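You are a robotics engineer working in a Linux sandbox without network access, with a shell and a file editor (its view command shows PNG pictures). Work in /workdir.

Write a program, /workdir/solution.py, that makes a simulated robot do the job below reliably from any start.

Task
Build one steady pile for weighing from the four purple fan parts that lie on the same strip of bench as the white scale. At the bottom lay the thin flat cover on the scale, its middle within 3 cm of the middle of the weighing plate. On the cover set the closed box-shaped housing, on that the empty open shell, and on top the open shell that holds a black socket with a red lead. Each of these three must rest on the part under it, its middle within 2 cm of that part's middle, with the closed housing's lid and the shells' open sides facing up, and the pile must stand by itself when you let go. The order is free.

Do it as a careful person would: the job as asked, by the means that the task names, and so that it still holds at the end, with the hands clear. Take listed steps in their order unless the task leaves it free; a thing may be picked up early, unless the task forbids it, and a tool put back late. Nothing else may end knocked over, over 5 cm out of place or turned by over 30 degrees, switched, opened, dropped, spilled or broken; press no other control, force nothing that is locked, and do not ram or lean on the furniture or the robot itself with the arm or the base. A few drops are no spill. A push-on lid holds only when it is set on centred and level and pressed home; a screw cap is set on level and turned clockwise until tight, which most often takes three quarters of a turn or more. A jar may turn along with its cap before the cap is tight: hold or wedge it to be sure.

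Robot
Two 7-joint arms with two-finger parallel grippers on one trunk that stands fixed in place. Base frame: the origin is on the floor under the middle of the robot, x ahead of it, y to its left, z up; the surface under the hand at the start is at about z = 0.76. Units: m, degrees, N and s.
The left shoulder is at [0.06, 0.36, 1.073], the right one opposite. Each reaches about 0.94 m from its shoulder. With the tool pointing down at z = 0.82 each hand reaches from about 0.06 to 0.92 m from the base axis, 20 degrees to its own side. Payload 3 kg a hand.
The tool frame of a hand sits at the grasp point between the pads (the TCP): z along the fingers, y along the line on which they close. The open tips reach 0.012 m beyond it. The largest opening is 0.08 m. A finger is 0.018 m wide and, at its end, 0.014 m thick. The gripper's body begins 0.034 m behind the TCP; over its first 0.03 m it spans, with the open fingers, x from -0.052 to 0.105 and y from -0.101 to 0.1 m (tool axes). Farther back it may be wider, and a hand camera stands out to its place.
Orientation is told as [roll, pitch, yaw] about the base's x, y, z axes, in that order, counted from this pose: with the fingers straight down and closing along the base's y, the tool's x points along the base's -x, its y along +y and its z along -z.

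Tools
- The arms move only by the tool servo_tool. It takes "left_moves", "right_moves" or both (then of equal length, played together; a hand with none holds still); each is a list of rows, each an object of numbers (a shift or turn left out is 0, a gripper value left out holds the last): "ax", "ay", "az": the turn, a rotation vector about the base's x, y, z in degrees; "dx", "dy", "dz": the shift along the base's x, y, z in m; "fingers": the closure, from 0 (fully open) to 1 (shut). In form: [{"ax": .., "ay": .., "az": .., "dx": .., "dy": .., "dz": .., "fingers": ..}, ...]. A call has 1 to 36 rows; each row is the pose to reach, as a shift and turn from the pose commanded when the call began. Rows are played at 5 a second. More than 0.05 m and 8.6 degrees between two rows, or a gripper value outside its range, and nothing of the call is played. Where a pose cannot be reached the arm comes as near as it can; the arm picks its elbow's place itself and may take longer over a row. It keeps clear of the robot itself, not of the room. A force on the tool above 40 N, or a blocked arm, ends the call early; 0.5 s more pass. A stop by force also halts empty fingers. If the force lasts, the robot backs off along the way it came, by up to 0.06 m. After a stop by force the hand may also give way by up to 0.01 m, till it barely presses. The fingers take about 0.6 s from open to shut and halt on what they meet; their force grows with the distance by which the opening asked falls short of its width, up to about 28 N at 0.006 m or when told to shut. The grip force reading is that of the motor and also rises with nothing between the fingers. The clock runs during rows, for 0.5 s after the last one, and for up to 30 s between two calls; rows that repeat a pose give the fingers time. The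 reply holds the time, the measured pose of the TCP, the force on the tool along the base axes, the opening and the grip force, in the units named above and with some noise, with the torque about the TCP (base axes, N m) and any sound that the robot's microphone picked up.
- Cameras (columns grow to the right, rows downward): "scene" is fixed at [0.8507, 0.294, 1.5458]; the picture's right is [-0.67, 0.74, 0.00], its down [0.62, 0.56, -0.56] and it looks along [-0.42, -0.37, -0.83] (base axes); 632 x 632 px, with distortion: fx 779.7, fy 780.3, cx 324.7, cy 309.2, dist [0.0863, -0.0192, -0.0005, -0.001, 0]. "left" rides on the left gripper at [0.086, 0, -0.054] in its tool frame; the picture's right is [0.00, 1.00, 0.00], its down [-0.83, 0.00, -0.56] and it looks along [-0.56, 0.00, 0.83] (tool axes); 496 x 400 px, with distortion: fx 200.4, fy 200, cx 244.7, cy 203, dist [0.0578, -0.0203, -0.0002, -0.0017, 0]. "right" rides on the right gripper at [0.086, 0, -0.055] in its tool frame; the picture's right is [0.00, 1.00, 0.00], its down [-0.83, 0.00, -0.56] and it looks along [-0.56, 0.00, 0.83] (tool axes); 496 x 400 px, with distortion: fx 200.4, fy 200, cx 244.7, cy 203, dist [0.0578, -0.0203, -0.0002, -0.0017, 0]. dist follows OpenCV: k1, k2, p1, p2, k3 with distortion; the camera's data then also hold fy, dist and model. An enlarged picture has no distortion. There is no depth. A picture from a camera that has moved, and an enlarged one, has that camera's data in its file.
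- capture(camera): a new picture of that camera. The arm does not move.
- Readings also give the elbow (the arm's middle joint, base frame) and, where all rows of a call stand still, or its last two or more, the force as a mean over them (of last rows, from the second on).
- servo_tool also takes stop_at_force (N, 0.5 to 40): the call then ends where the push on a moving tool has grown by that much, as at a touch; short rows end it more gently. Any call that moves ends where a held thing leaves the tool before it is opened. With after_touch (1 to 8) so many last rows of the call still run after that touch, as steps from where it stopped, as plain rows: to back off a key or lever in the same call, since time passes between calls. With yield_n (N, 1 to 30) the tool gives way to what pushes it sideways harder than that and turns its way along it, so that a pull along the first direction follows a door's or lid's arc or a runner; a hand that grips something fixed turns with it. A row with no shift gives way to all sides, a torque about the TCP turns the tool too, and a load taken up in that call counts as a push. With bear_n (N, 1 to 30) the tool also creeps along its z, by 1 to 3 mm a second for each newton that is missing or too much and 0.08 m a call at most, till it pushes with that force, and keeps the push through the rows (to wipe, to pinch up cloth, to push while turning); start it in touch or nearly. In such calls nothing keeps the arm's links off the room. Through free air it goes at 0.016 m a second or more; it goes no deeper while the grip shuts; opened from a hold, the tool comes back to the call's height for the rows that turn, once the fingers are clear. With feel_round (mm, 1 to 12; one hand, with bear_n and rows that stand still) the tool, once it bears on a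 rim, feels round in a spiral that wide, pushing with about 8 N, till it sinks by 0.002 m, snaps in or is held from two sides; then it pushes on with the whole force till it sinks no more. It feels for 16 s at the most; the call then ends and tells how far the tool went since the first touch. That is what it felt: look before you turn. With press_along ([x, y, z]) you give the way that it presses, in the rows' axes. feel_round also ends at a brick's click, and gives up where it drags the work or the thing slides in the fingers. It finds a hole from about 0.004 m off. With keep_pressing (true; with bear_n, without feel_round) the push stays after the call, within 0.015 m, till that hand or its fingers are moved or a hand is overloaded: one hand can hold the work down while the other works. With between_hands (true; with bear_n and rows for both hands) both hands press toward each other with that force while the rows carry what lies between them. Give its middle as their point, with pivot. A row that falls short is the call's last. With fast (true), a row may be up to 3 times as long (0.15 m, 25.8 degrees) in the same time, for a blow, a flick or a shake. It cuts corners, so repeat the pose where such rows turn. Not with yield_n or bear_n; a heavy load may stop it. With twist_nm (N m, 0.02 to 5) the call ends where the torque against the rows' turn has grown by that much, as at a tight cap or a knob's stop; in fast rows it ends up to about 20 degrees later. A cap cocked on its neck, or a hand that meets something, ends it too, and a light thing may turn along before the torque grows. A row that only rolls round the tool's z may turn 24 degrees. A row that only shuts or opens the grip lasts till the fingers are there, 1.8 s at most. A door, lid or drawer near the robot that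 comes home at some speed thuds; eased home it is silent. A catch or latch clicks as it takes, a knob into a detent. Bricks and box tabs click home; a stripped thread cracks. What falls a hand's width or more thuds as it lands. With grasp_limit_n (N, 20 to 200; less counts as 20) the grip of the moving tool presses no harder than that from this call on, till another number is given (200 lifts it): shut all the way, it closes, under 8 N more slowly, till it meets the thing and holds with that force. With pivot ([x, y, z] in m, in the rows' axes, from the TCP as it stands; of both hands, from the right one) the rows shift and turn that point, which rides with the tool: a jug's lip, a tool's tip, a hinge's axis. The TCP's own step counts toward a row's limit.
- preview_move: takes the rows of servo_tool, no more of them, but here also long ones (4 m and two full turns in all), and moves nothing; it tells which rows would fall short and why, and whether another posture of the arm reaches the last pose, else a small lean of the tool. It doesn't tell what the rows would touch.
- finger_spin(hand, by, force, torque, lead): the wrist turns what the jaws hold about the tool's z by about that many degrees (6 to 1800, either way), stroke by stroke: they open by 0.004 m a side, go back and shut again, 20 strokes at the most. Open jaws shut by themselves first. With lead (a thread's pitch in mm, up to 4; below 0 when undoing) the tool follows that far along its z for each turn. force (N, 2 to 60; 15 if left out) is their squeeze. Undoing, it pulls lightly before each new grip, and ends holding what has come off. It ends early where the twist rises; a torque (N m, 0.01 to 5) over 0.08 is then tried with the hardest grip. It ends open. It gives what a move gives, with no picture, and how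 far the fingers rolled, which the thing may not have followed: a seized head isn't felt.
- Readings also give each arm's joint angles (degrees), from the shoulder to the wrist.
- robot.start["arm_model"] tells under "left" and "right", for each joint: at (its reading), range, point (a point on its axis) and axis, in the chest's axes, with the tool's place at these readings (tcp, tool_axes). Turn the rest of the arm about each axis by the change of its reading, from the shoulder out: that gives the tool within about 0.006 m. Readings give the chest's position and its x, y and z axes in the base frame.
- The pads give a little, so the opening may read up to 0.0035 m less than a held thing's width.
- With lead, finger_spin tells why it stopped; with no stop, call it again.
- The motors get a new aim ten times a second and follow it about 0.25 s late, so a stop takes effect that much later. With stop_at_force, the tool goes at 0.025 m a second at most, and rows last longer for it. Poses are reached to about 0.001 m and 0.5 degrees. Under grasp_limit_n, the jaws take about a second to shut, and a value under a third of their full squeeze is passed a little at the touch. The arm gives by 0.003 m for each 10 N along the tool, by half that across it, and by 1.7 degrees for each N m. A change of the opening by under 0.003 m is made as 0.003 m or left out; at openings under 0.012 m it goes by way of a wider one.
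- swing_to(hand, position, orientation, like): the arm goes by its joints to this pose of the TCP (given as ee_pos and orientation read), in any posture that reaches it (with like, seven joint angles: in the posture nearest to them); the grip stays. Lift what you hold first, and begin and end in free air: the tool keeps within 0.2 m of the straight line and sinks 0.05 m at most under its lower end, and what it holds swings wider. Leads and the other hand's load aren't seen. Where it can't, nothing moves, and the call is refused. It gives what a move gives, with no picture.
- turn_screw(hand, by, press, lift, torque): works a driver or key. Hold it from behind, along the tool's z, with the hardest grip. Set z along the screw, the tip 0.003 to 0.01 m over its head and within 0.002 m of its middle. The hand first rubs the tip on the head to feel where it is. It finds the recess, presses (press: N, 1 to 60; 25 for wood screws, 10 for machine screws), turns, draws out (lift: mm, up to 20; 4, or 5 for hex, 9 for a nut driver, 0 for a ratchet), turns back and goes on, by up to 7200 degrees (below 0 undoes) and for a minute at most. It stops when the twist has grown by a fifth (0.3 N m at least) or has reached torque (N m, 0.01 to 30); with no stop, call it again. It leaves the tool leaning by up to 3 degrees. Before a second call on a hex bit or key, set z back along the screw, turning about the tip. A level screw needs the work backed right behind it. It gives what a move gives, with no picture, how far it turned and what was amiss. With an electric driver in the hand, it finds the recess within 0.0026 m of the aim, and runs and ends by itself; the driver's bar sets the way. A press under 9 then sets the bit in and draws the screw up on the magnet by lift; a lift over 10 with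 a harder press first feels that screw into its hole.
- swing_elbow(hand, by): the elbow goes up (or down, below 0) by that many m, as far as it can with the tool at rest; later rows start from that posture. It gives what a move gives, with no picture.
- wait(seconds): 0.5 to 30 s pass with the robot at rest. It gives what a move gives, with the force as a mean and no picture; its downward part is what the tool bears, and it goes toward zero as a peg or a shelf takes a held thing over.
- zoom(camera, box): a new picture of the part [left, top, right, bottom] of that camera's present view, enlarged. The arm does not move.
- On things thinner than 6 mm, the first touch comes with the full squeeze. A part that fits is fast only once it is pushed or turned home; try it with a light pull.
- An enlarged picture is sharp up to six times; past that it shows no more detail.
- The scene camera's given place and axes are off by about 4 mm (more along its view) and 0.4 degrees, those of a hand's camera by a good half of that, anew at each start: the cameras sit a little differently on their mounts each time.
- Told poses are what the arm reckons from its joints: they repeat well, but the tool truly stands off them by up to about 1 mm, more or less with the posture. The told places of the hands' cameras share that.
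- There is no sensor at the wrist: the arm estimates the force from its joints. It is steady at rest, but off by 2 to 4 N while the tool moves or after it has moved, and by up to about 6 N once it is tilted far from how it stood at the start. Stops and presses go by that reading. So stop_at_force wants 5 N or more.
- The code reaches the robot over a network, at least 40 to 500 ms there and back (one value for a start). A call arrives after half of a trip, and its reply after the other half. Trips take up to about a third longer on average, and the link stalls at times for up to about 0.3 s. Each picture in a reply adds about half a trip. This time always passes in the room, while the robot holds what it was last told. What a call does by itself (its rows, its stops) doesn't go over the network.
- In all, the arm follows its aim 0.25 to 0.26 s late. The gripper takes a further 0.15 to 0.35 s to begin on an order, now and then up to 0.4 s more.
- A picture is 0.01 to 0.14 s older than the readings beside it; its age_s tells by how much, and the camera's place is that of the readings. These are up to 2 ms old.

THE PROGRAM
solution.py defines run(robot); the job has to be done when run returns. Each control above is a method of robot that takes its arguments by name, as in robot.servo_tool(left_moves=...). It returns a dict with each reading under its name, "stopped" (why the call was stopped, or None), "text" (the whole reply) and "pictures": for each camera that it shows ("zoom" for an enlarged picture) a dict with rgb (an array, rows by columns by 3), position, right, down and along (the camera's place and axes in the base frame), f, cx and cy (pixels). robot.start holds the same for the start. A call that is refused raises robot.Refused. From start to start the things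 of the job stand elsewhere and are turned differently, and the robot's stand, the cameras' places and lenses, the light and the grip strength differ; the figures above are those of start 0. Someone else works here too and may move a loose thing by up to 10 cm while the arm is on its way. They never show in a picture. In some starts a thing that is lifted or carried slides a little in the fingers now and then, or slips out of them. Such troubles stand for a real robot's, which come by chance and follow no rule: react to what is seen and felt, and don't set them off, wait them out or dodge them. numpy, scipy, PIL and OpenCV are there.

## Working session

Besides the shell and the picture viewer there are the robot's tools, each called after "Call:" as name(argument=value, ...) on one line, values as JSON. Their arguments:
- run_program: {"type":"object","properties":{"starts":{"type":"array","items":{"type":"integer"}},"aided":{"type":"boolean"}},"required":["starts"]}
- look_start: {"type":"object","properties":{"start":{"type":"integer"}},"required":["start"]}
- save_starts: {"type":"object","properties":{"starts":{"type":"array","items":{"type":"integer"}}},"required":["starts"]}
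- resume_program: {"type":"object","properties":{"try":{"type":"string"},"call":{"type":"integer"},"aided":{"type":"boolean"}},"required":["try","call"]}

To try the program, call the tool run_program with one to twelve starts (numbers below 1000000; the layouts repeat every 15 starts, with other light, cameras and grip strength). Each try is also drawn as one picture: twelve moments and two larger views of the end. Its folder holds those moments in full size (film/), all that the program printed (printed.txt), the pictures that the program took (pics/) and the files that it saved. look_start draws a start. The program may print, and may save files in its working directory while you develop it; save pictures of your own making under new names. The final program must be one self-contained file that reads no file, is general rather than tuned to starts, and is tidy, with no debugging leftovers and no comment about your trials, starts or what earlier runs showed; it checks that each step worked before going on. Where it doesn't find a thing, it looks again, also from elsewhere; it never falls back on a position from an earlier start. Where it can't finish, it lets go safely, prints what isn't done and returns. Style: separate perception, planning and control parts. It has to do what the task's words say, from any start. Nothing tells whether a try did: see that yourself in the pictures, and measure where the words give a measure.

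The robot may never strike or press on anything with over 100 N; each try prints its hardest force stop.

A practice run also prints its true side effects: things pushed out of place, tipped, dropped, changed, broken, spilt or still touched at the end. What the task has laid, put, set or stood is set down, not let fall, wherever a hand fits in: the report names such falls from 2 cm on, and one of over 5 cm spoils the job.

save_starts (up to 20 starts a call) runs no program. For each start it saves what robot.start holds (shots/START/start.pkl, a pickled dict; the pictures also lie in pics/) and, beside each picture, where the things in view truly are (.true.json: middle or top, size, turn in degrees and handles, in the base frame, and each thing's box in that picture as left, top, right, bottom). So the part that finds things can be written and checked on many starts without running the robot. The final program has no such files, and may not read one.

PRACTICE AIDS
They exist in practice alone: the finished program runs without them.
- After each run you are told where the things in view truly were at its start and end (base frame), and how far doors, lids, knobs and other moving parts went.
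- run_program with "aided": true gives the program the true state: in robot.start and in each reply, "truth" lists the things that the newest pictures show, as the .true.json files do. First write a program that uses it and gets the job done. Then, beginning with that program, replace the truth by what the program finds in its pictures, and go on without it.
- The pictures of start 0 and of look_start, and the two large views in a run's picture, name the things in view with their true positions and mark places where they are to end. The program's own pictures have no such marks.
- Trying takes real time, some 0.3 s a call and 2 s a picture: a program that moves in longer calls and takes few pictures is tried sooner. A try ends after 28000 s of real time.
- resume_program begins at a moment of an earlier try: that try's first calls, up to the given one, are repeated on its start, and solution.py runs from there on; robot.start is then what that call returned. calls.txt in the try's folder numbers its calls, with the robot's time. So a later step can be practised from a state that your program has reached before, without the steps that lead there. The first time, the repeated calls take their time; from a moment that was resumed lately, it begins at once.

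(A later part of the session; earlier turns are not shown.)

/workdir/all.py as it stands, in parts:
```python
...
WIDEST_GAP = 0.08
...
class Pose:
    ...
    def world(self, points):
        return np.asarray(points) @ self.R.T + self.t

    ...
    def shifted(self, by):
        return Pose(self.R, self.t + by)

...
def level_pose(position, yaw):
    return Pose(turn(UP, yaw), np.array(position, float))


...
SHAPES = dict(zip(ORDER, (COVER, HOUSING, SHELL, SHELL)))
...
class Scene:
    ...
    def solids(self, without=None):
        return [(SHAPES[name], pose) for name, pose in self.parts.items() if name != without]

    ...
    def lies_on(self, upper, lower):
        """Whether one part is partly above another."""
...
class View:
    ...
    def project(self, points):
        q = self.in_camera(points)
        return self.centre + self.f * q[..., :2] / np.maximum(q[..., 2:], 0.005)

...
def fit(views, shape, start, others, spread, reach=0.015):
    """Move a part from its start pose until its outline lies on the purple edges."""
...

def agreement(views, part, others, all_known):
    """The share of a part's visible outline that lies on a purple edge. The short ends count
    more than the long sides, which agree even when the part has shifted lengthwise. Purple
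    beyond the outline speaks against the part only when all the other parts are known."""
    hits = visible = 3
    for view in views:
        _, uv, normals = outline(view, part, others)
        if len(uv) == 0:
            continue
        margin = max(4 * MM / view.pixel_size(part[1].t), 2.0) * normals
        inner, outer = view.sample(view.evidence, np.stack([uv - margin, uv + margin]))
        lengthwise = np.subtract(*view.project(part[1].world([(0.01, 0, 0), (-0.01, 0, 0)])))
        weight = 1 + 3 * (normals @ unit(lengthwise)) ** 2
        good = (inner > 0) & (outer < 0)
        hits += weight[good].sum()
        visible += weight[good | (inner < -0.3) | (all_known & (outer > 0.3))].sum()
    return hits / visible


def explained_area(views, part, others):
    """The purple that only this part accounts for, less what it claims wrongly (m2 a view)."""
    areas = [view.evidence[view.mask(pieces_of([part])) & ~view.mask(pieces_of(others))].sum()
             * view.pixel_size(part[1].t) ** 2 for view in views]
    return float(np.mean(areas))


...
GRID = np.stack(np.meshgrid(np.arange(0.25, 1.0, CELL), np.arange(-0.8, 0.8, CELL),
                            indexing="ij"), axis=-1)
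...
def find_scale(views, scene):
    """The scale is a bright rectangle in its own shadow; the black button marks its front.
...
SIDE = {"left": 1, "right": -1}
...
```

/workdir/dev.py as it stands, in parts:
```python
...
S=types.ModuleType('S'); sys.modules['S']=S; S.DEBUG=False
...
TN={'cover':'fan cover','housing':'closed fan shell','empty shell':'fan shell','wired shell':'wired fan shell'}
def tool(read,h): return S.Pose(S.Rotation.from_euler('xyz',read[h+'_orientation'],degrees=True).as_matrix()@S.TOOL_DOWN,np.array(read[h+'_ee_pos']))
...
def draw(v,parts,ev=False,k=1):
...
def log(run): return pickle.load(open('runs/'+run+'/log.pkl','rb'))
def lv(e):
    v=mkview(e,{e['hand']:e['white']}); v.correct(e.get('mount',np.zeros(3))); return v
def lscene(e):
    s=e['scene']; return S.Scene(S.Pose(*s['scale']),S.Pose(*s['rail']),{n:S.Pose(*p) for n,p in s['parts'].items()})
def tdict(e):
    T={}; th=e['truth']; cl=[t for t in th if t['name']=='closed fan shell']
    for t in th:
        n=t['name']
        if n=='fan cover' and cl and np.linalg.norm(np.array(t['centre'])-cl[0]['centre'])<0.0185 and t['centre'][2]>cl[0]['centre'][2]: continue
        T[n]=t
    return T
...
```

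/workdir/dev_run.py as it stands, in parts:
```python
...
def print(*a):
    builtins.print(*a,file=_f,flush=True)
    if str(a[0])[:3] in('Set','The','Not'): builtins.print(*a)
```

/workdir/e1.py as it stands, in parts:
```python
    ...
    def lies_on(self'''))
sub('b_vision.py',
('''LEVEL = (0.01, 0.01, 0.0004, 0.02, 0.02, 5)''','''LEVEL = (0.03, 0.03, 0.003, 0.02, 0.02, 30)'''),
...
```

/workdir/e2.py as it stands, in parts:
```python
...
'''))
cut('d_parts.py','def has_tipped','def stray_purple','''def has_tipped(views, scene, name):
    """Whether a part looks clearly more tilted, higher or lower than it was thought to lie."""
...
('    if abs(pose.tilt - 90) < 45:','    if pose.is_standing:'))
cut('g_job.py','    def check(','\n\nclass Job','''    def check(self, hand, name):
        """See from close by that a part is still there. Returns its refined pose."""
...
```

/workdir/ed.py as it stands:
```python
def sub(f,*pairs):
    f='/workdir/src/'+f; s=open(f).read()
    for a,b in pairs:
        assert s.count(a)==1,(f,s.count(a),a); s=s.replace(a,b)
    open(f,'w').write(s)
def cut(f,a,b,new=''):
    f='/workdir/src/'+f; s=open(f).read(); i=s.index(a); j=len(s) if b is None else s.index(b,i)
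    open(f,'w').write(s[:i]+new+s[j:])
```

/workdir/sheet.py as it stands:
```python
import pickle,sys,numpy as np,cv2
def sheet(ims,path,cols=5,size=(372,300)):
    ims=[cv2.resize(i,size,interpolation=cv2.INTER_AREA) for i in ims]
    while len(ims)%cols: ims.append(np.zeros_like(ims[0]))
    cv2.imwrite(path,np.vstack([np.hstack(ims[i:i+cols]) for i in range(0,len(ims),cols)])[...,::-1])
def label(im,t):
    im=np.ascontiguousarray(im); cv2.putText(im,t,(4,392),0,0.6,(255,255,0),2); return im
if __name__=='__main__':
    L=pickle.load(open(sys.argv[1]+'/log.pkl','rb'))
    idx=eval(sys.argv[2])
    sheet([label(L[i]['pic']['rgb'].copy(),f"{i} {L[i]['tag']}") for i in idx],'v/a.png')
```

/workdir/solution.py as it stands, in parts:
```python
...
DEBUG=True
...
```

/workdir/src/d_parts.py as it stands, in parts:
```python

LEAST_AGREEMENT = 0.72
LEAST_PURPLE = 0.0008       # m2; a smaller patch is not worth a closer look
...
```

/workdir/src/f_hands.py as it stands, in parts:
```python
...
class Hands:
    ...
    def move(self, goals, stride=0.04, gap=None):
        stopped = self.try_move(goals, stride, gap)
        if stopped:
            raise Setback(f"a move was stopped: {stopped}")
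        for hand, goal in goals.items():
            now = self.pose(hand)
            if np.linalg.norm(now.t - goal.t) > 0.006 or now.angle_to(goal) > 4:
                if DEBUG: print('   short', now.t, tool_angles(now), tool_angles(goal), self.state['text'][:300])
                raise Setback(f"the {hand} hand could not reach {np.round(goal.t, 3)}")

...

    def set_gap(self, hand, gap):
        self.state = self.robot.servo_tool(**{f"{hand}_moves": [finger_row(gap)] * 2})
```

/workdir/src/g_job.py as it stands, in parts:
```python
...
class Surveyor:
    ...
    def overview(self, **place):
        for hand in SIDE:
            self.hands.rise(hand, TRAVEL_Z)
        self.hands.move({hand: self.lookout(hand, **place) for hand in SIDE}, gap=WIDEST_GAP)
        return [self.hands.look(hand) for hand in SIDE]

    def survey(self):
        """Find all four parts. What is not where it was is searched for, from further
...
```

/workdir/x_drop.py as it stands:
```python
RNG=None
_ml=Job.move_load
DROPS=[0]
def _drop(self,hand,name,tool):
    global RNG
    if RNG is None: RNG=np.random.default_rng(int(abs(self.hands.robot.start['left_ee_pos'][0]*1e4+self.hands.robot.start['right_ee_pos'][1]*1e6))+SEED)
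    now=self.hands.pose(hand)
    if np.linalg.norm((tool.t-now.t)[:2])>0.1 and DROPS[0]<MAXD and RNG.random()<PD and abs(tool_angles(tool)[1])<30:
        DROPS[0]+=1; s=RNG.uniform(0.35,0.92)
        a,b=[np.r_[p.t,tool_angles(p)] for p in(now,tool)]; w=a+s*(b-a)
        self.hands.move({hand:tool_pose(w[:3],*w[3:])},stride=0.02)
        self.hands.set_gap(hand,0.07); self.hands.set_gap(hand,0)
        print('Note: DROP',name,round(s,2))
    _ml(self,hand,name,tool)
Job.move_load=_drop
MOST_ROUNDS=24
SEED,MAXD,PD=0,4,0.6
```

```bash
cd /workdir && grep -v "^left_\|^right\|^rig\|scale 0\|^left " runs/014_start2/dbg.txt | sed -n '/^242 /,/^414 /p' | cut -c1-150; cat > t8.py <<'E'
from dev import *
L=log('014_start2'); S.DEBUG=1
ii=[i for i,e in enumerate(L) if e['tag'].startswith('overview') and 370<e['read']['time']<380]
vs=[lv(L[i]) for i in ii]; sc=lscene(L[ii[0]]); ims=[]
for v,i in zip(vs,ii):
    c=v.project(sc.parts['housing'].t).astype(int); k=4
    for im in (cv2.resize(L[i]['pic']['rgb'],None,fx=k,fy=k),draw(v,sc.solids(),True,k)): ims.append(im[(c[1]-60)*k:(c[1]+60)*k,(c[0]-60)*k:(c[0]+60)*k])
print({n:(p.t*1000,p.yaw) for n,p in sc.parts.items()})
sheet(ims,'v/a.png',4,(400,400))
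E
python t8.py
```

```text
242 Carry housing [ 0.686 -0.112  0.795] 174 -90 -90.0 [ 0.686 -0.107  0.793] 0.065 -> [ 0.667 -0.048  0.8  ]
   confirm housing 0.99 [-0. -1. -1.]
   confirm housing 0.87 [ 3.  0. -1.]
   grip at [ 0.686 -0.108  0.793] [-5.33  -0.25  -1.294]
   laid [ 0.285 -1.     2.586]
   confirm housing 0.65 [-2.  0.  1.]
   confirm cover 1.00 [ 4. -1. -0.]
   confirm empty shell 0.97 [ 0.  0. -2.]
   confirm wired shell 1.00 [-0.  0. -3.]
   identify [('housing', 20.7, 0, 1), ('housing', 16.8, 180, 1), ('housing', 16.4, 0, -179), ('housing', 15.5, 180, -179)]
   confirm housing 0.98 [-0. -0.  0.]
   found housing [ 0.668 -0.048  0.801] [ 0.851  1.541 -3.235]
346 Carry empty shell [0.737 0.119 0.774] 0 89 -91.0 [0.736 0.114 0.775] 0.064 -> [ 0.668 -0.048  0.831]
   confirm empty shell 0.01 [0. 0. 0.]
Setback: the empty shell is not where it was
   confirm housing 0.68 [-3. -1.  1.]
   confirm cover 1.00 [ 0. -0. -0.]
   confirm wired shell 0.99 [ 0. -0. -3.]
   identify [('empty shell', 38.6, 0, 78), ('empty shell', 31.8, 180, 79), ('housing', 31.8, 177, 78), ('housing', 31.1, 0, 78)]
   confirm empty shell 0.99 [-0.  0.  1.]
   found empty shell [0.652 0.164 0.774] [ 0.754  0.658 -4.637]
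   identify [('housing', 20.7, 0, 1), ('housing', 16.9, 180, 1), ('housing', 16.4, 0, -179), ('housing', 15.6, 180, -179)]
   confirm housing 0.98 [-0. -0.  0.]
   found housing [ 0.668 -0.048  0.801] [ 0.851  1.541 -3.235]
414 Carry empty shell [0.652 0.164 0.774] 0 78 -102.0 [0.651 0.159 0.775] 0.064 -> [ 0.668 -0.048  0.831]
{'wired shell': (array([ 636.6, -310.4,  773.5]), np.float64(90.24592511760977)), 'cover': (array([670.9, -49.3, 781. ]), np.float64(0.5354785257166362)), 'housing': (array([667.8, -48.3, 800.5]), np.float64(0.642799058914234))}
```

View /workdir/v/a.png

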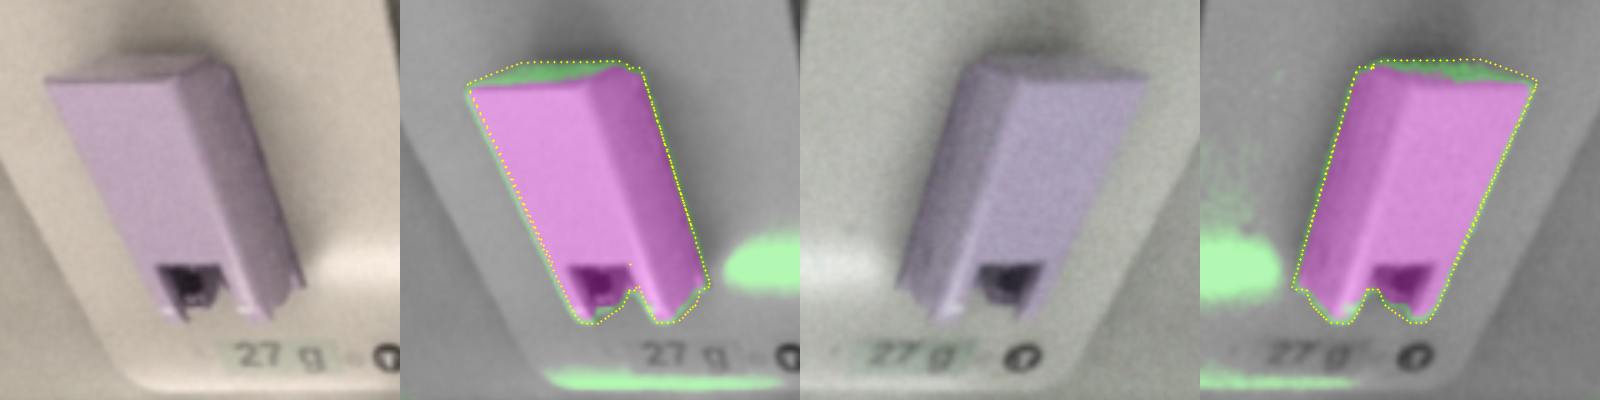

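```bash
cd /workdir && cat > t7.py <<'E'
from dev import *
from multiprocessing import Pool
import re
src=open('all.py').read()
fn=src[src.index('def agreement'):src.index('def explained_area')]
A={}
for th in(-0.3,-0.6,-0.85):
    d=dict(S.__dict__); exec(fn.replace('inner < -0.3',f'inner < {th}'),d); A[th]=d['agreement']
def one(run):
    L=log(run); rng=np.random.default_rng(0); out=[]
    for i,e in enumerate(L):
        if e['scene'] is None: continue
        if e['tag'].startswith('overview') and e['hand']=='left': vs=[lv(e),lv(L[i+1])]; kind='over'
        elif e['tag'].startswith('check'): vs=[lv(e)]; kind='close'
        else: continue
        sc=lscene(e)
        if sc.missing: continue
        for n,p in sc.parts.items():
            if any(sc.lies_on(o,n) for o in sc.parts if o!=n): continue
            if kind=='close' and np.linalg.norm((p.t-tool(e['read'],e['hand']).t)[:2])>0.02: continue
            t=tdict(e).get(TN[n]) or (kind=='over' and tdict(L[i+1]).get(TN[n]))
            if not t or np.linalg.norm(np.array(t['centre'][:2])-p.t[:2])>0.006: continue
            for k in range(2):
                a=rng.uniform(0,6.28); q=p if k==0 else p.shifted(np.array([np.cos(a),np.sin(a),0])*rng.uniform(0.015,0.05))
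                f=S.fit(vs,S.SHAPES[n],q,sc.solids(n),S.LEVEL)
                err=np.linalg.norm((f.t-p.t)[:2])
                out.append((kind,k,err,[A[th](vs,(S.SHAPES[n],f),sc.solids(n),ak) for ak in(True,False) for th in A]))
    return out
R=sum(Pool(2).map(one,['011_start1','011_start9','011_start26','012_start2','014_start2']),[])
np.set_printoptions(precision=2)
for kind in('over','close'):
    g=np.array([r[3] for r in R if r[0]==kind and r[1]==0]); b=np.array([r[3] for r in R if r[0]==kind and r[2]>0.012])
    print(kind,len(g),'good min',g.min(0),'p5',np.percentile(g,5,axis=0)); print(kind,len(b),'bad max',b.max(0),'p90',np.percentile(b,90,axis=0))
E
OMP_NUM_THREADS=1 python t7.py
```

```text
over 50 good min [0.65 0.73 0.81 0.67 0.74 0.84] p5 [0.95 0.95 0.95 0.95 0.96 0.96]
over 30 bad max [0.44 0.45 0.48 0.53 0.53 0.56] p90 [0.32 0.34 0.34 0.4  0.44 0.45]
close 85 good min [0.77 0.77 0.77 0.86 0.87 0.89] p5 [0.86 0.87 0.89 0.89 0.91 0.91]
close 57 bad max [0.78 0.78 0.78 1.   1.   1.  ] p90 [0.28 0.3  0.3  0.58 0.59 0.59]
```

```bash
cd /workdir && python - <<'E'
from ed import *
sub('b_vision.py',('inner < -0.3','inner < -0.85'))
sub('d_parts.py',('LEAST_AGREEMENT = 0.72','LEAST_AGREEMENT = 0.7'))
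sub('f_hands.py',('''    def set_gap(''','''    def restore_posture(self, hand):
        """Swing an elbow that has wandered toward the other arm back to its own side."""
        if abs(self.state[f"{hand}_elbow"][1]) < 0.22:
            with suppress(self.robot.Refused):
                self.state = self.robot.swing_to(
                    hand=hand, position=self.state[f"{hand}_ee_pos"],
                    orientation=self.state[f"{hand}_orientation"],
                    like=self.robot.start[f"{hand}_joint angles"])
            if DEBUG: print('   posture', hand, self.state[f"{hand}_elbow"])

    def set_gap('''),(", self.state['text'][:300])",", self.state['left_elbow'], self.state['right_elbow'])"))
sub('g_job.py',('''gap=WIDEST_GAP)
''','''gap=WIDEST_GAP)
        for hand in SIDE:
            self.hands.restore_posture(hand)
'''))
E
sed -i 's/^SEED,MAXD,PD=.*/SEED,MAXD,PD=1,3,0.6/; s/RNG.uniform(0.35,0.92)/RNG.uniform(0.55,0.95)/' x_drop.py; ./mk.sh x_drop.py
```

```text
(no output)
```

Call:
run_program(starts=[5,6,7,10,11,12], aided=true)

```text
start 5: the program ran to its end; ended at 280 s after 127 calls; force stops 0; side effects: none; picture: runs/015_start5/film.png
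truly, at the start (base frame, m): fan cover middle [0.527, 0.248, 0.763], turned 90.0 degrees; kitchen scale pan top [0.612, -0.05, 0.778], turned 90.0 degrees; closed fan shell middle [0.685, -0.22, 0.774], turned 90.0 degrees; fan shell middle [0.685, 0.12, 0.774], turned 90.0 degrees; fan cover middle [0.685, -0.221, 0.79], turned 90.0 degrees; wired fan shell middle [0.585, -0.31, 0.774], turned 90.0 degrees; belt speed dial middle [0.614, 0.415, 0.827], turned to 0.0 degrees (shut -60.0, open 60.0); socket lead middle [0.586, -0.312, 0.779], turned to -80.0 degrees (shut 0.0, open 105.0); charging socket middle [0.585, -0.286, 0.766], turned 90.0 degrees; small button middle [0.599, -0.29, 0.764], turned 90.0 degrees; belt direction switch middle [0.684, 0.412, 0.827], turned to 0.0 degrees (shut 0.0, open 60.0); belt mains switch middle [0.684, 0.478, 0.827], turned to 60.0 degrees (shut 0.0, open 60.0); marker pen middle [0.665, -0.47, 0.769], turned 90.0 degrees; belt stop button middle [0.618, 0.525, 0.825], slid to -0.0 (shut 0.0, open 0.004); kitchen scale middle [0.63, -0.05, 0.769], turned 90.0 degrees; kitchen scale tare button middle [0.716, 0.005, 0.779], slid to -0.0 (shut 0.0, open 0.002)
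truly, at the end (base frame, m): fan cover middle [0.61, -0.05, 0.781], turned 0.0 degrees; kitchen scale pan top [0.612, -0.05, 0.778], turned 90.0 degrees; closed fan shell middle [0.611, -0.049, 0.798], turned -179.0 degrees; fan shell middle [0.611, -0.048, 0.831], turned -179.0 degrees; fan cover middle [0.612, -0.048, 0.814], turned -179.0 degrees; wired fan shell middle [0.612, -0.049, 0.858], turned 91.0 degrees; charging socket middle [0.612, -0.025, 0.85], turned 91.0 degrees; small button middle [0.626, -0.029, 0.848], turned 91.0 degrees; socket lead middle [0.613, -0.051, 0.863], turned to -80.1 degrees (shut 0.0, open 105.0); kitchen scale tare button middle [0.716, 0.005, 0.779], slid to -0.0 (shut 0.0, open 0.002); kitchen scale middle [0.63, -0.05, 0.769], turned 90.0 degrees; belt speed dial middle [0.614, 0.415, 0.827], turned to 0.0 degrees (shut -60.0, open 60.0); marker pen middle [0.665, -0.47, 0.769], turned 90.0 degrees; belt direction switch middle [0.684, 0.412, 0.827], turned to 0.0 degrees (shut 0.0, open 60.0); belt mains switch middle [0.684, 0.478, 0.827], turned to 60.0 degrees (shut 0.0, open 60.0); belt stop button middle [0.618, 0.525, 0.825], slid to -0.0 (shut 0.0, open 0.004)
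truly, parts that move: belt speed dial turns from -60 (shut) to 60 (open) degrees: 0 at the start, 0 to 0 on the way, 0 at the end; socket lead turns from 0 (shut) to 105 (open) degrees: -80 at the start, -80.1 to -80 on the way, -80.1 at the end; belt direction switch turns from 0 (shut) to 60 (open) degrees: 0 at the start, 0 to 0 on the way, 0 at the end; belt mains switch turns from 0 (shut) to 60 (open) degrees: 60 at the start, 60 to 60 on the way, 60 at the end; belt stop button slides from 0 (shut) to 4 (open) mm: -0 at the start, -0 to -0 on the way, -0 at the end; kitchen scale tare button slides from 0 (shut) to 2 (open) mm: -0 at the start, -0 to -0 on the way, -0 at the end
Note: DROP housing 0.74
Setback: the housing slipped out of the fingers
The pile stands on the scale.

start 6: the program ran to its end; ended at 27 s after 18 calls; force stops 0; side effects: none; picture: runs/015_start6/film.png
truly, at the start (base frame, m): fan cover middle [0.496, 0.15, 0.763], turned 90.0 degrees; kitchen scale pan top [0.562, 0.0, 0.778], turned 90.0 degrees; closed fan shell middle [0.635, -0.17, 0.774], turned 90.0 degrees; fan shell middle [0.635, 0.17, 0.774], turned 90.0 degrees; fan cover middle [0.635, -0.171, 0.79], turned 90.0 degrees; wired fan shell middle [0.535, -0.26, 0.774], turned 90.0 degrees; socket lead middle [0.536, -0.262, 0.779], turned to -80.0 degrees (shut 0.0, open 105.0); kitchen scale tare button middle [0.666, 0.055, 0.779], slid to -0.0 (shut 0.0, open 0.002); charging socket middle [0.535, -0.236, 0.766], turned 90.0 degrees; small button middle [0.549, -0.24, 0.764], turned 90.0 degrees; kitchen scale middle [0.58, 0.0, 0.769], turned 90.0 degrees; belt speed dial middle [0.564, 0.465, 0.827], turned to 0.0 degrees (shut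 -60.0, open 60.0); belt direction switch middle [0.634, 0.462, 0.827], turned to 0.0 degrees (shut 0.0, open 60.0); marker pen middle [0.615, -0.42, 0.769], turned 90.0 degrees; belt mains switch middle [0.634, 0.528, 0.827], turned to 60.0 degrees (shut 0.0, open 60.0)
truly, at the end (base frame, m): fan cover middle [0.496, 0.15, 0.763], turned 90.0 degrees; kitchen scale pan top [0.562, 0.0, 0.778], turned 90.0 degrees; closed fan shell middle [0.635, -0.17, 0.774], turned 90.0 degrees; fan shell middle [0.635, 0.17, 0.774], turned 90.0 degrees; fan cover middle [0.635, -0.171, 0.79], turned 90.0 degrees; wired fan shell middle [0.535, -0.26, 0.774], turned 90.0 degrees; kitchen scale tare button middle [0.666, 0.055, 0.779], slid to -0.0 (shut 0.0, open 0.002); belt direction switch middle [0.634, 0.462, 0.827], turned to 0.0 degrees (shut 0.0, open 60.0); belt start button middle [0.568, 0.625, 0.825], slid to -0.0 (shut 0.0, open 0.004); belt speed dial middle [0.564, 0.465, 0.827], turned to 0.0 degrees (shut -60.0, open 60.0); kitchen scale middle [0.58, 0.0, 0.769], turned 90.0 degrees; belt stop button middle [0.568, 0.575, 0.825], slid to -0.0 (shut 0.0, open 0.004); belt mains switch middle [0.634, 0.528, 0.827], turned to 60.0 degrees (shut 0.0, open 60.0)
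truly, parts that move: socket lead turns from 0 (shut) to 105 (open) degrees: -80 at the start, -80 to -80 on the way, -80 at the end; kitchen scale tare button slides from 0 (shut) to 2 (open) mm: -0 at the start, -0 to -0 on the way, -0 at the end; belt speed dial turns from -60 (shut) to 60 (open) degrees: 0 at the start, 0 to 0 on the way, 0 at the end; belt direction switch turns from 0 (shut) to 60 (open) degrees: 0 at the start, 0 to 0 on the way, 0 at the end; belt mains switch turns from 0 (shut) to 60 (open) degrees: 60 at the start, 60 to 60 on the way, 60 at the end; belt stop button slides from 0 (shut) to 4 (open) mm: -0 at the start, -0 to -0 on the way, -0 at the end; belt start button slides from 0 (shut) to 4 (open) mm: -0 at the start, -0 to -0 on the way, -0 at the end
Setback: the right hand could not reach [0.64  0.22  0.936]
Setback: the left hand could not reach [0.572 0.736 0.99 ]
Setback: the left hand could not reach [0.572 0.736 0.99 ]
Setback: the left hand could not reach [0.572 0.736 0.99 ]
Setback: the left hand could not reach [0.572 0.736 0.99 ]
Setback: the left hand could not reach [0.572 0.736 0.99 ]
Setback: the left hand could not reach [0.572 0.736 0.99 ]
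Setback: the left hand could not reach [0.572 0.736 0.99 ]
Not done: laying the cover, laying the housing, laying the empty shell, laying the wired shell

start 7: the program ran to its end; ended at 394 s after 184 calls; force stops 0; side effects: none; picture: runs/015_start7/film.png
truly, at the start (base frame, m): fan cover middle [0.528, 0.286, 0.763], turned 90.0 degrees; kitchen scale pan top [0.612, 0.0, 0.778], turned 90.0 degrees; closed fan shell middle [0.685, -0.17, 0.774], turned 90.0 degrees; fan shell middle [0.685, 0.17, 0.774], turned 90.0 degrees; fan cover middle [0.685, -0.172, 0.79], turned 90.0 degrees; wired fan shell middle [0.585, -0.26, 0.774], turned 90.0 degrees; belt speed dial middle [0.614, 0.465, 0.827], turned to 0.0 degrees (shut -60.0, open 60.0); charging socket middle [0.585, -0.237, 0.766], turned 90.0 degrees; socket lead middle [0.586, -0.262, 0.779], turned to -80.0 degrees (shut 0.0, open 105.0); small button middle [0.599, -0.241, 0.764], turned 90.0 degrees; belt direction switch middle [0.684, 0.462, 0.827], turned to 0.0 degrees (shut 0.0, open 60.0); kitchen scale middle [0.63, 0.0, 0.769], turned 90.0 degrees; belt mains switch middle [0.684, 0.528, 0.827], turned to 60.0 degrees (shut 0.0, open 60.0); belt stop button middle [0.618, 0.575, 0.825], slid to -0.0 (shut 0.0, open 0.004); kitchen scale tare button middle [0.716, 0.055, 0.779], slid to -0.0 (shut 0.0, open 0.002); belt start button middle [0.618, 0.625, 0.825], slid to -0.0 (shut 0.0, open 0.004)
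truly, at the end (base frame, m): fan cover middle [0.617, 0.017, 0.781], turned -1.0 degrees; kitchen scale pan top [0.612, 0.0, 0.778], turned 90.0 degrees; closed fan shell middle [0.617, 0.019, 0.798], turned 179.0 degrees; fan shell middle [0.617, 0.02, 0.831], turned 179.0 degrees; fan cover middle [0.618, 0.019, 0.814], turned 179.0 degrees; wired fan shell middle [0.62, 0.02, 0.858], turned 89.0 degrees; charging socket middle [0.62, 0.044, 0.85], turned 89.0 degrees; small button middle [0.634, 0.04, 0.848], turned 89.0 degrees; socket lead middle [0.621, 0.017, 0.86], turned to -86.1 degrees (shut 0.0, open 105.0); kitchen scale tare button middle [0.716, 0.055, 0.779], slid to -0.0 (shut 0.0, open 0.002); kitchen scale middle [0.63, 0.0, 0.769], turned 90.0 degrees; belt speed dial middle [0.614, 0.465, 0.827], turned to 0.0 degrees (shut -60.0, open 60.0); marker pen middle [0.665, -0.42, 0.769], turned 90.0 degrees; belt direction switch middle [0.684, 0.462, 0.827], turned to 0.0 degrees (shut 0.0, open 60.0); belt mains switch middle [0.684, 0.528, 0.827], turned to 60.0 degrees (shut 0.0, open 60.0)
truly, parts that move: belt speed dial turns from -60 (shut) to 60 (open) degrees: 0 at the start, 0 to 0 on the way, 0 at the end; socket lead turns from 0 (shut) to 105 (open) degrees: -80 at the start, -86.1 to -80 on the way, -86.1 at the end; belt direction switch turns from 0 (shut) to 60 (open) degrees: 0 at the start, 0 to 0 on the way, 0 at the end; belt mains switch turns from 0 (shut) to 60 (open) degrees: 60 at the start, 60 to 60 on the way, 60 at the end; belt stop button slides from 0 (shut) to 4 (open) mm: -0 at the start, -0 to -0 on the way, -0 at the end; kitchen scale tare button slides from 0 (shut) to 2 (open) mm: -0 at the start, -0 to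 -0 on the way, -0 at the end; belt start button slides from 0 (shut) to 4 (open) mm: -0 at the start, -0 to -0 on the way, -0 at the end
Note: DROP cover 0.92
Setback: the cover slipped out of the fingers
Note: DROP housing 0.61
Setback: the housing slipped out of the fingers
Note: DROP wired shell 0.68
Setback: the wired shell slipped out of the fingers
The pile stands on the scale.

start 10: the program ran to its end; ended at 339 s after 155 calls; force stops 0; side effects: none; picture: runs/015_start10/film.png
truly, at the start (base frame, m): fan cover middle [0.52, 0.122, 0.763], turned 90.0 degrees; kitchen scale pan top [0.612, -0.05, 0.778], turned 90.0 degrees; closed fan shell middle [0.685, -0.22, 0.774], turned 90.0 degrees; fan shell middle [0.685, 0.12, 0.774], turned 90.0 degrees; fan cover middle [0.685, -0.221, 0.79], turned 90.0 degrees; wired fan shell middle [0.585, -0.31, 0.774], turned 90.0 degrees; belt speed dial middle [0.614, 0.415, 0.827], turned to 0.0 degrees (shut -60.0, open 60.0); socket lead middle [0.586, -0.312, 0.779], turned to -80.0 degrees (shut 0.0, open 105.0); charging socket middle [0.585, -0.286, 0.766], turned 90.0 degrees; small button middle [0.599, -0.29, 0.764], turned 90.0 degrees; belt direction switch middle [0.684, 0.412, 0.827], turned to 0.0 degrees (shut 0.0, open 60.0); belt mains switch middle [0.684, 0.478, 0.827], turned to 60.0 degrees (shut 0.0, open 60.0); kitchen scale middle [0.63, -0.05, 0.769], turned 90.0 degrees; belt stop button middle [0.618, 0.525, 0.825], slid to -0.0 (shut 0.0, open 0.004); marker pen middle [0.665, -0.47, 0.769], turned 90.0 degrees; kitchen scale tare button middle [0.716, 0.005, 0.779], slid to -0.0 (shut 0.0, open 0.002)
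truly, at the end (base frame, m): fan cover middle [0.615, -0.051, 0.781], turned -1.0 degrees; kitchen scale pan top [0.612, -0.05, 0.778], turned 90.0 degrees; closed fan shell middle [0.615, -0.051, 0.798], turned 178.0 degrees; fan shell middle [0.614, -0.052, 0.831], turned 178.0 degrees; fan cover middle [0.616, -0.052, 0.814], turned 178.0 degrees; wired fan shell middle [0.613, -0.052, 0.858], turned 88.0 degrees; charging socket middle [0.614, -0.028, 0.85], turned 88.0 degrees; socket lead middle [0.614, -0.054, 0.863], turned to -80.1 degrees (shut 0.0, open 105.0); small button middle [0.628, -0.033, 0.848], turned 88.0 degrees; kitchen scale tare button middle [0.716, 0.005, 0.779], slid to -0.0 (shut 0.0, open 0.002); kitchen scale middle [0.63, -0.05, 0.769], turned 90.0 degrees; belt speed dial middle [0.614, 0.415, 0.827], turned to 0.0 degrees (shut -60.0, open 60.0); marker pen middle [0.665, -0.47, 0.769], turned 90.0 degrees; belt direction switch middle [0.684, 0.412, 0.827], turned to 0.0 degrees (shut 0.0, open 60.0); belt mains switch middle [0.684, 0.478, 0.827], turned to 60.0 degrees (shut 0.0, open 60.0)
truly, parts that move: belt speed dial turns from -60 (shut) to 60 (open) degrees: 0 at the start, 0 to 0 on the way, 0 at the end; socket lead turns from 0 (shut) to 105 (open) degrees: -80 at the start, -80.1 to -80 on the way, -80.1 at the end; belt direction switch turns from 0 (shut) to 60 (open) degrees: 0 at the start, 0 to 0 on the way, 0 at the end; belt mains switch turns from 0 (shut) to 60 (open) degrees: 60 at the start, 60 to 60 on the way, 60 at the end; belt stop button slides from 0 (shut) to 4 (open) mm: -0 at the start, -0 to -0 on the way, -0 at the end; kitchen scale tare button slides from 0 (shut) to 2 (open) mm: -0 at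 the start, -0 to -0 on the way, -0 at the end
Note: DROP cover 0.89
Setback: the cover slipped out of the fingers
Note: DROP empty shell 0.61
Setback: the empty shell slipped out of the fingers
The pile stands on the scale.

start 11: the program ran to its end; ended at 142 s after 59 calls; force stops 0; side effects: none; picture: runs/015_start11/film.png
truly, at the start (base frame, m): fan cover middle [0.524, 0.1, 0.763], turned 90.0 degrees; kitchen scale pan top [0.562, -0.05, 0.778], turned 90.0 degrees; closed fan shell middle [0.635, -0.22, 0.774], turned 90.0 degrees; fan shell middle [0.635, 0.12, 0.774], turned 90.0 degrees; fan cover middle [0.635, -0.222, 0.79], turned 90.0 degrees; wired fan shell middle [0.535, -0.31, 0.774], turned 90.0 degrees; socket lead middle [0.536, -0.312, 0.779], turned to -80.0 degrees (shut 0.0, open 105.0); charging socket middle [0.535, -0.287, 0.766], turned 90.0 degrees; small button middle [0.549, -0.291, 0.764], turned 90.0 degrees; belt speed dial middle [0.564, 0.415, 0.827], turned to 0.0 degrees (shut -60.0, open 60.0); belt direction switch middle [0.634, 0.412, 0.827], turned to 0.0 degrees (shut 0.0, open 60.0); kitchen scale middle [0.58, -0.05, 0.769], turned 90.0 degrees; kitchen scale tare button middle [0.666, 0.005, 0.779], slid to -0.0 (shut 0.0, open 0.002); belt mains switch middle [0.634, 0.478, 0.827], turned to 60.0 degrees (shut 0.0, open 60.0); belt stop button middle [0.568, 0.525, 0.825], slid to -0.0 (shut 0.0, open 0.004); marker pen middle [0.615, -0.47, 0.769], turned 90.0 degrees
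truly, at the end (base frame, m): fan cover middle [0.556, 0.272, 0.763], turned 128.0 degrees; kitchen scale pan top [0.562, -0.05, 0.778], turned 90.0 degrees; closed fan shell middle [0.635, -0.22, 0.774], turned 90.0 degrees; fan shell middle [0.635, 0.12, 0.774], turned 90.0 degrees; fan cover middle [0.635, -0.222, 0.79], turned 90.0 degrees; wired fan shell middle [0.535, -0.31, 0.774], turned 90.0 degrees; belt speed dial middle [0.564, 0.415, 0.827], turned to 0.0 degrees (shut -60.0, open 60.0); belt direction switch middle [0.634, 0.412, 0.827], turned to 0.0 degrees (shut 0.0, open 60.0); belt mains switch middle [0.634, 0.478, 0.827], turned to 60.0 degrees (shut 0.0, open 60.0); belt start button middle [0.568, 0.575, 0.825], slid to -0.0 (shut 0.0, open 0.004); masking tape middle [0.5, 0.78, 0.772], turned 90.0 degrees; belt stop button middle [0.568, 0.525, 0.825], slid to -0.0 (shut 0.0, open 0.004); kitchen scale tare button middle [0.666, 0.005, 0.779], slid to -0.0 (shut 0.0, open 0.002); kitchen scale middle [0.58, -0.05, 0.769], turned 90.0 degrees
truly, parts that move: socket lead turns from 0 (shut) to 105 (open) degrees: -80 at the start, -80 to -80 on the way, -80 at the end; belt speed dial turns from -60 (shut) to 60 (open) degrees: 0 at the start, 0 to 0 on the way, 0 at the end; belt direction switch turns from 0 (shut) to 60 (open) degrees: 0 at the start, 0 to 0 on the way, 0 at the end; kitchen scale tare button slides from 0 (shut) to 2 (open) mm: -0 at the start, -0 to -0 on the way, -0 at the end; belt mains switch turns from 0 (shut) to 60 (open) degrees: 60 at the start, 60 to 60 on the way, 60 at the end; belt stop button slides from 0 (shut) to 4 (open) mm: -0 at the start, -0 to -0 on the way, -0 at the end; belt start button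 slides from 0 (shut) to 4 (open) mm: -0 at the start, -0 to -0 on the way, -0 at the end
Setback: row 1 steps farther than a row can; nothing moved
Setback: the left hand could not reach [0.575 0.678 0.99 ]
Setback: the left hand could not reach [0.575 0.678 0.99 ]
Setback: the left hand could not reach [0.575 0.678 0.99 ]
Setback: the left hand could not reach [0.575 0.678 0.99 ]
Setback: the left hand could not reach [0.575 0.678 0.99 ]
Setback: the left hand could not reach [0.575 0.678 0.99 ]
Setback: the left hand could not reach [0.575 0.678 0.99 ]
Not done: laying the cover, laying the housing, laying the empty shell, laying the wired shell

start 12: the program ran to its end; ended at 441 s after 207 calls; force stops 1, the hardest at 40 N; side effects: none; picture: runs/015_start12/film.png
truly, at the start (base frame, m): fan cover middle [0.653, 0.284, 0.763], turned 90.0 degrees; kitchen scale pan top [0.662, 0.0, 0.778], turned 90.0 degrees; closed fan shell middle [0.735, -0.17, 0.774], turned 90.0 degrees; fan shell middle [0.735, 0.17, 0.774], turned 90.0 degrees; fan cover middle [0.735, -0.171, 0.79], turned 90.0 degrees; wired fan shell middle [0.635, -0.26, 0.774], turned 90.0 degrees; belt speed dial middle [0.664, 0.465, 0.827], turned to 0.0 degrees (shut -60.0, open 60.0); socket lead middle [0.636, -0.262, 0.779], turned to -80.0 degrees (shut 0.0, open 105.0); charging socket middle [0.635, -0.236, 0.766], turned 90.0 degrees; belt direction switch middle [0.734, 0.462, 0.827], turned to 0.0 degrees (shut 0.0, open 60.0); small button middle [0.649, -0.24, 0.764], turned 90.0 degrees; belt mains switch middle [0.734, 0.528, 0.827], turned to 60.0 degrees (shut 0.0, open 60.0); kitchen scale middle [0.68, 0.0, 0.769], turned 90.0 degrees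; belt stop button middle [0.668, 0.575, 0.825], slid to -0.0 (shut 0.0, open 0.004); belt start button middle [0.668, 0.625, 0.825], slid to -0.0 (shut 0.0, open 0.004); kitchen scale tare button middle [0.766, 0.055, 0.779], slid to -0.0 (shut 0.0, open 0.002)
truly, at the end (base frame, m): fan cover middle [0.664, 0.0, 0.781], turned 179.0 degrees; kitchen scale pan top [0.662, 0.0, 0.778], turned 90.0 degrees; closed fan shell middle [0.664, 0.0, 0.798], turned 179.0 degrees; fan shell middle [0.662, 0.0, 0.831], turned 179.0 degrees; fan cover middle [0.665, 0.0, 0.814], turned 179.0 degrees; wired fan shell middle [0.661, -0.001, 0.858], turned 90.0 degrees; charging socket middle [0.661, 0.022, 0.85], turned 90.0 degrees; socket lead middle [0.662, -0.004, 0.863], turned to -80.1 degrees (shut 0.0, open 105.0); small button middle [0.675, 0.018, 0.848], turned 90.0 degrees; kitchen scale tare button middle [0.766, 0.055, 0.779], slid to -0.0 (shut 0.0, open 0.002); kitchen scale middle [0.68, 0.0, 0.769], turned 90.0 degrees; belt speed dial middle [0.664, 0.465, 0.827], turned to 0.0 degrees (shut -60.0, open 60.0); marker pen middle [0.715, -0.42, 0.769], turned 90.0 degrees; belt direction switch middle [0.734, 0.462, 0.827], turned to 0.0 degrees (shut 0.0, open 60.0); belt mains switch middle [0.734, 0.528, 0.827], turned to 60.0 degrees (shut 0.0, open 60.0)
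truly, parts that move: belt speed dial turns from -60 (shut) to 60 (open) degrees: 0 at the start, 0 to 0 on the way, 0 at the end; socket lead turns from 0 (shut) to 105 (open) degrees: -80 at the start, -80.1 to -80 on the way, -80.1 at the end; belt direction switch turns from 0 (shut) to 60 (open) degrees: 0 at the start, 0 to 0 on the way, 0 at the end; belt mains switch turns from 0 (shut) to 60 (open) degrees: 60 at the start, 60 to 60 on the way, 60 at the end; belt stop button slides from 0 (shut) to 4 (open) mm: -0 at the start, -0 to -0 on the way, -0 at the end; belt start button slides from 0 (shut) to 4 (open) mm: -0 at the start, -0 to -0 on the way, -0 at the end; kitchen scale tare button slides from 0 (shut) to 2 (open) mm: -0 at the start, -0 to -0 on the way, -0 at the end
Setback: the grip on the cover failed
Note: DROP cover 0.79
Setback: the cover slipped out of the fingers
Note: DROP empty shell 0.64
Setback: the empty shell slipped out of the fingers
Note: DROP empty shell 0.7
Setback: the empty shell slipped out of the fingers
The pile stands on the scale.
```

```bash
cd /workdir && head -5 runs/015_start6/dbg.txt | cut -c1-150; echo; grep -v "identify\|confirm" runs/015_start11/dbg.txt | head -12| cut -c1-150; echo; grep -v "identify" runs/015_start12/dbg.txt | sed -n '9,24p'| cut -c1-150; grep -h "scale 0" runs/015_start*/dbg.txt | sort | uniq | sed -n '1,6p'; cat > t8.py <<'E'
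from dev import *
ims=[]
for r in('015_start6','015_start11'):
    L=log(r); ims+=[L[0]['pic']['rgb'],L[1]['pic']['rgb']]
sheet(ims,'v/a.png',2,(496,400))
E
python t8.py
```

```text
   scale 0.56 [0.03, 0.0]
   scale 0.56 [0.19, 0.0]
   short [0.627 0.21  0.936] [-78.1  -0.1] [-95.  -0.] [0.257, 0.5331, 1.267] [0.289, -0.1289, 1.101]
Setback: the right hand could not reach [0.64  0.22  0.936]
   short [0.574 0.881 1.046] [-27.2   0.1] [-0. -0.] [0.2538, 0.523, 1.2789] [0.2891, -0.1289, 1.1001]

   scale 0.52 [0.02, 0.01]
   scale 0.61 [0.2, 0.0]
   found empty shell [0.635 0.12  0.774] [-0.535  0.705  3.345]
   found housing [ 0.635 -0.219  0.777] [-0.535  0.705  3.345]
   found wired shell [ 0.535 -0.309  0.774] [-0.535  0.705  3.345]
   found cover [0.524 0.101 0.763] [-0.535  0.705  3.345]
98 Carry cover [0.524 0.101 0.763] 0 90 -90.0 [0.524 0.096 0.772] 0.064 -> [0.605 0.508 0.781]
   grip at [0.524 0.096 0.774] [ 5.629 -0.093 11.178]
Setback: row 1 steps farther than a row can; nothing moved
   short [0.575 0.815 1.042] [-25.601   0.3  ] [-0. -0.] [0.2363, 0.4832, 1.3189] [0.2611, -0.104, 1.0952]
Setback: the left hand could not reach [0.575 0.678 0.99 ]
   short [0.575 0.795 1.034] [-21.801   0.3  ] [-0. -0.] [0.2311, 0.4719, 1.3271] [0.2581, -0.1021, 1.1]

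   found cover [0.653 0.284 0.763] [-0.065  1.923 -0.324]
100 Carry cover [0.653 0.284 0.763] 0 90 90.0 [0.653 0.279 0.772] 0.064 -> [0.659 0.002 0.781]
   confirm cover 1.00 [ 0. -0.  2.]
   confirm cover 0.98 [ 0. -0.  1.]
   grip at [0.654 0.279 0.772] [-4.584  1.38   9.037]
Setback: the grip on the cover failed
   scale 0.62 [0.42, 0.01]
   confirm housing 1.00 [-0. -0.  1.]
   confirm empty shell 1.00 [-1.  0. -1.]
   confirm wired shell 1.00 [ 1. -0. -1.]
   confirm cover 0.99 [-0.  0.  1.]
   found cover [0.655 0.284 0.763] [-0.065  1.923 -0.324]
142 Carry cover [0.655 0.284 0.763] 0 90 -90.0 [0.655 0.279 0.772] 0.064 -> [0.664 0.    0.781]
   confirm cover 1.00 [ 0. -0.  1.]
   confirm cover 0.98 [0. 0. 1.]
   grip at [0.655 0.278 0.772] [ 5.464 -0.326  9.334]
   scale 0.48 [0.53, 0.0]
   scale 0.49 [0.38, 0.01]
   scale 0.51 [0.4, 0.0]
   scale 0.52 [0.02, 0.01]
   scale 0.53 [0.57, 0.0]
   scale 0.55 [0.48, 0.0]
```

View /workdir/v/a.png

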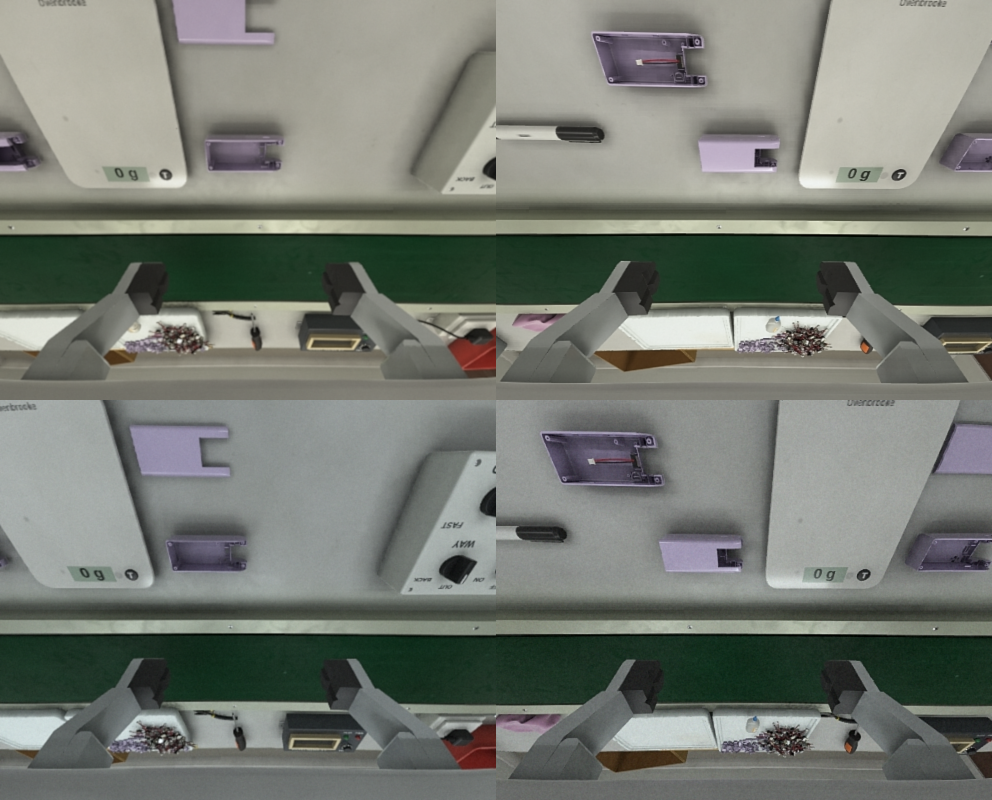

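```bash
cd /workdir && cat > t8.py <<'E'
from dev import *
ims=[]
br=S.best_rectangle
def spy(im,*a,**k):
    r=br(im,*a,**k); print(r[1]*1000,r[2]); g=np.clip(128+im*250,0,255).astype('u1'); g=np.dstack([g]*3).copy()
    P=S.level_pose([*r[1],0],r[2]).world([(-.11,-.085,0),(.11,-.085,0),(.11,.085,0),(-.11,.085,0)])
    cv2.polylines(g,[((P[:,:2]-S.GRID[0,0])/S.CELL)[:,::-1].astype(np.int32)],True,(255,255,0)); ims.append(g); return r
S.best_rectangle=spy; S.DEBUG=1
for r in('015_start6','015_start11'):
    L=log(r)
    for i in(0,2): S.find_scale([lv(L[i]),lv(L[i+1])],None)
sheet(ims,'v/a.png',2,(800,375))
E
python t8.py
```

```text
[607.5   0. ] 0.0
   scale 0.56 [0.03, 0.0]
[602.5 547.5] -90.0
   scale 0.56 [0.19, 0.0]
[607.5 -47.5] 0.0
   scale 0.52 [0.02, 0.01]
[605. 490.] -90.0
   scale 0.61 [0.2, 0.0]
```

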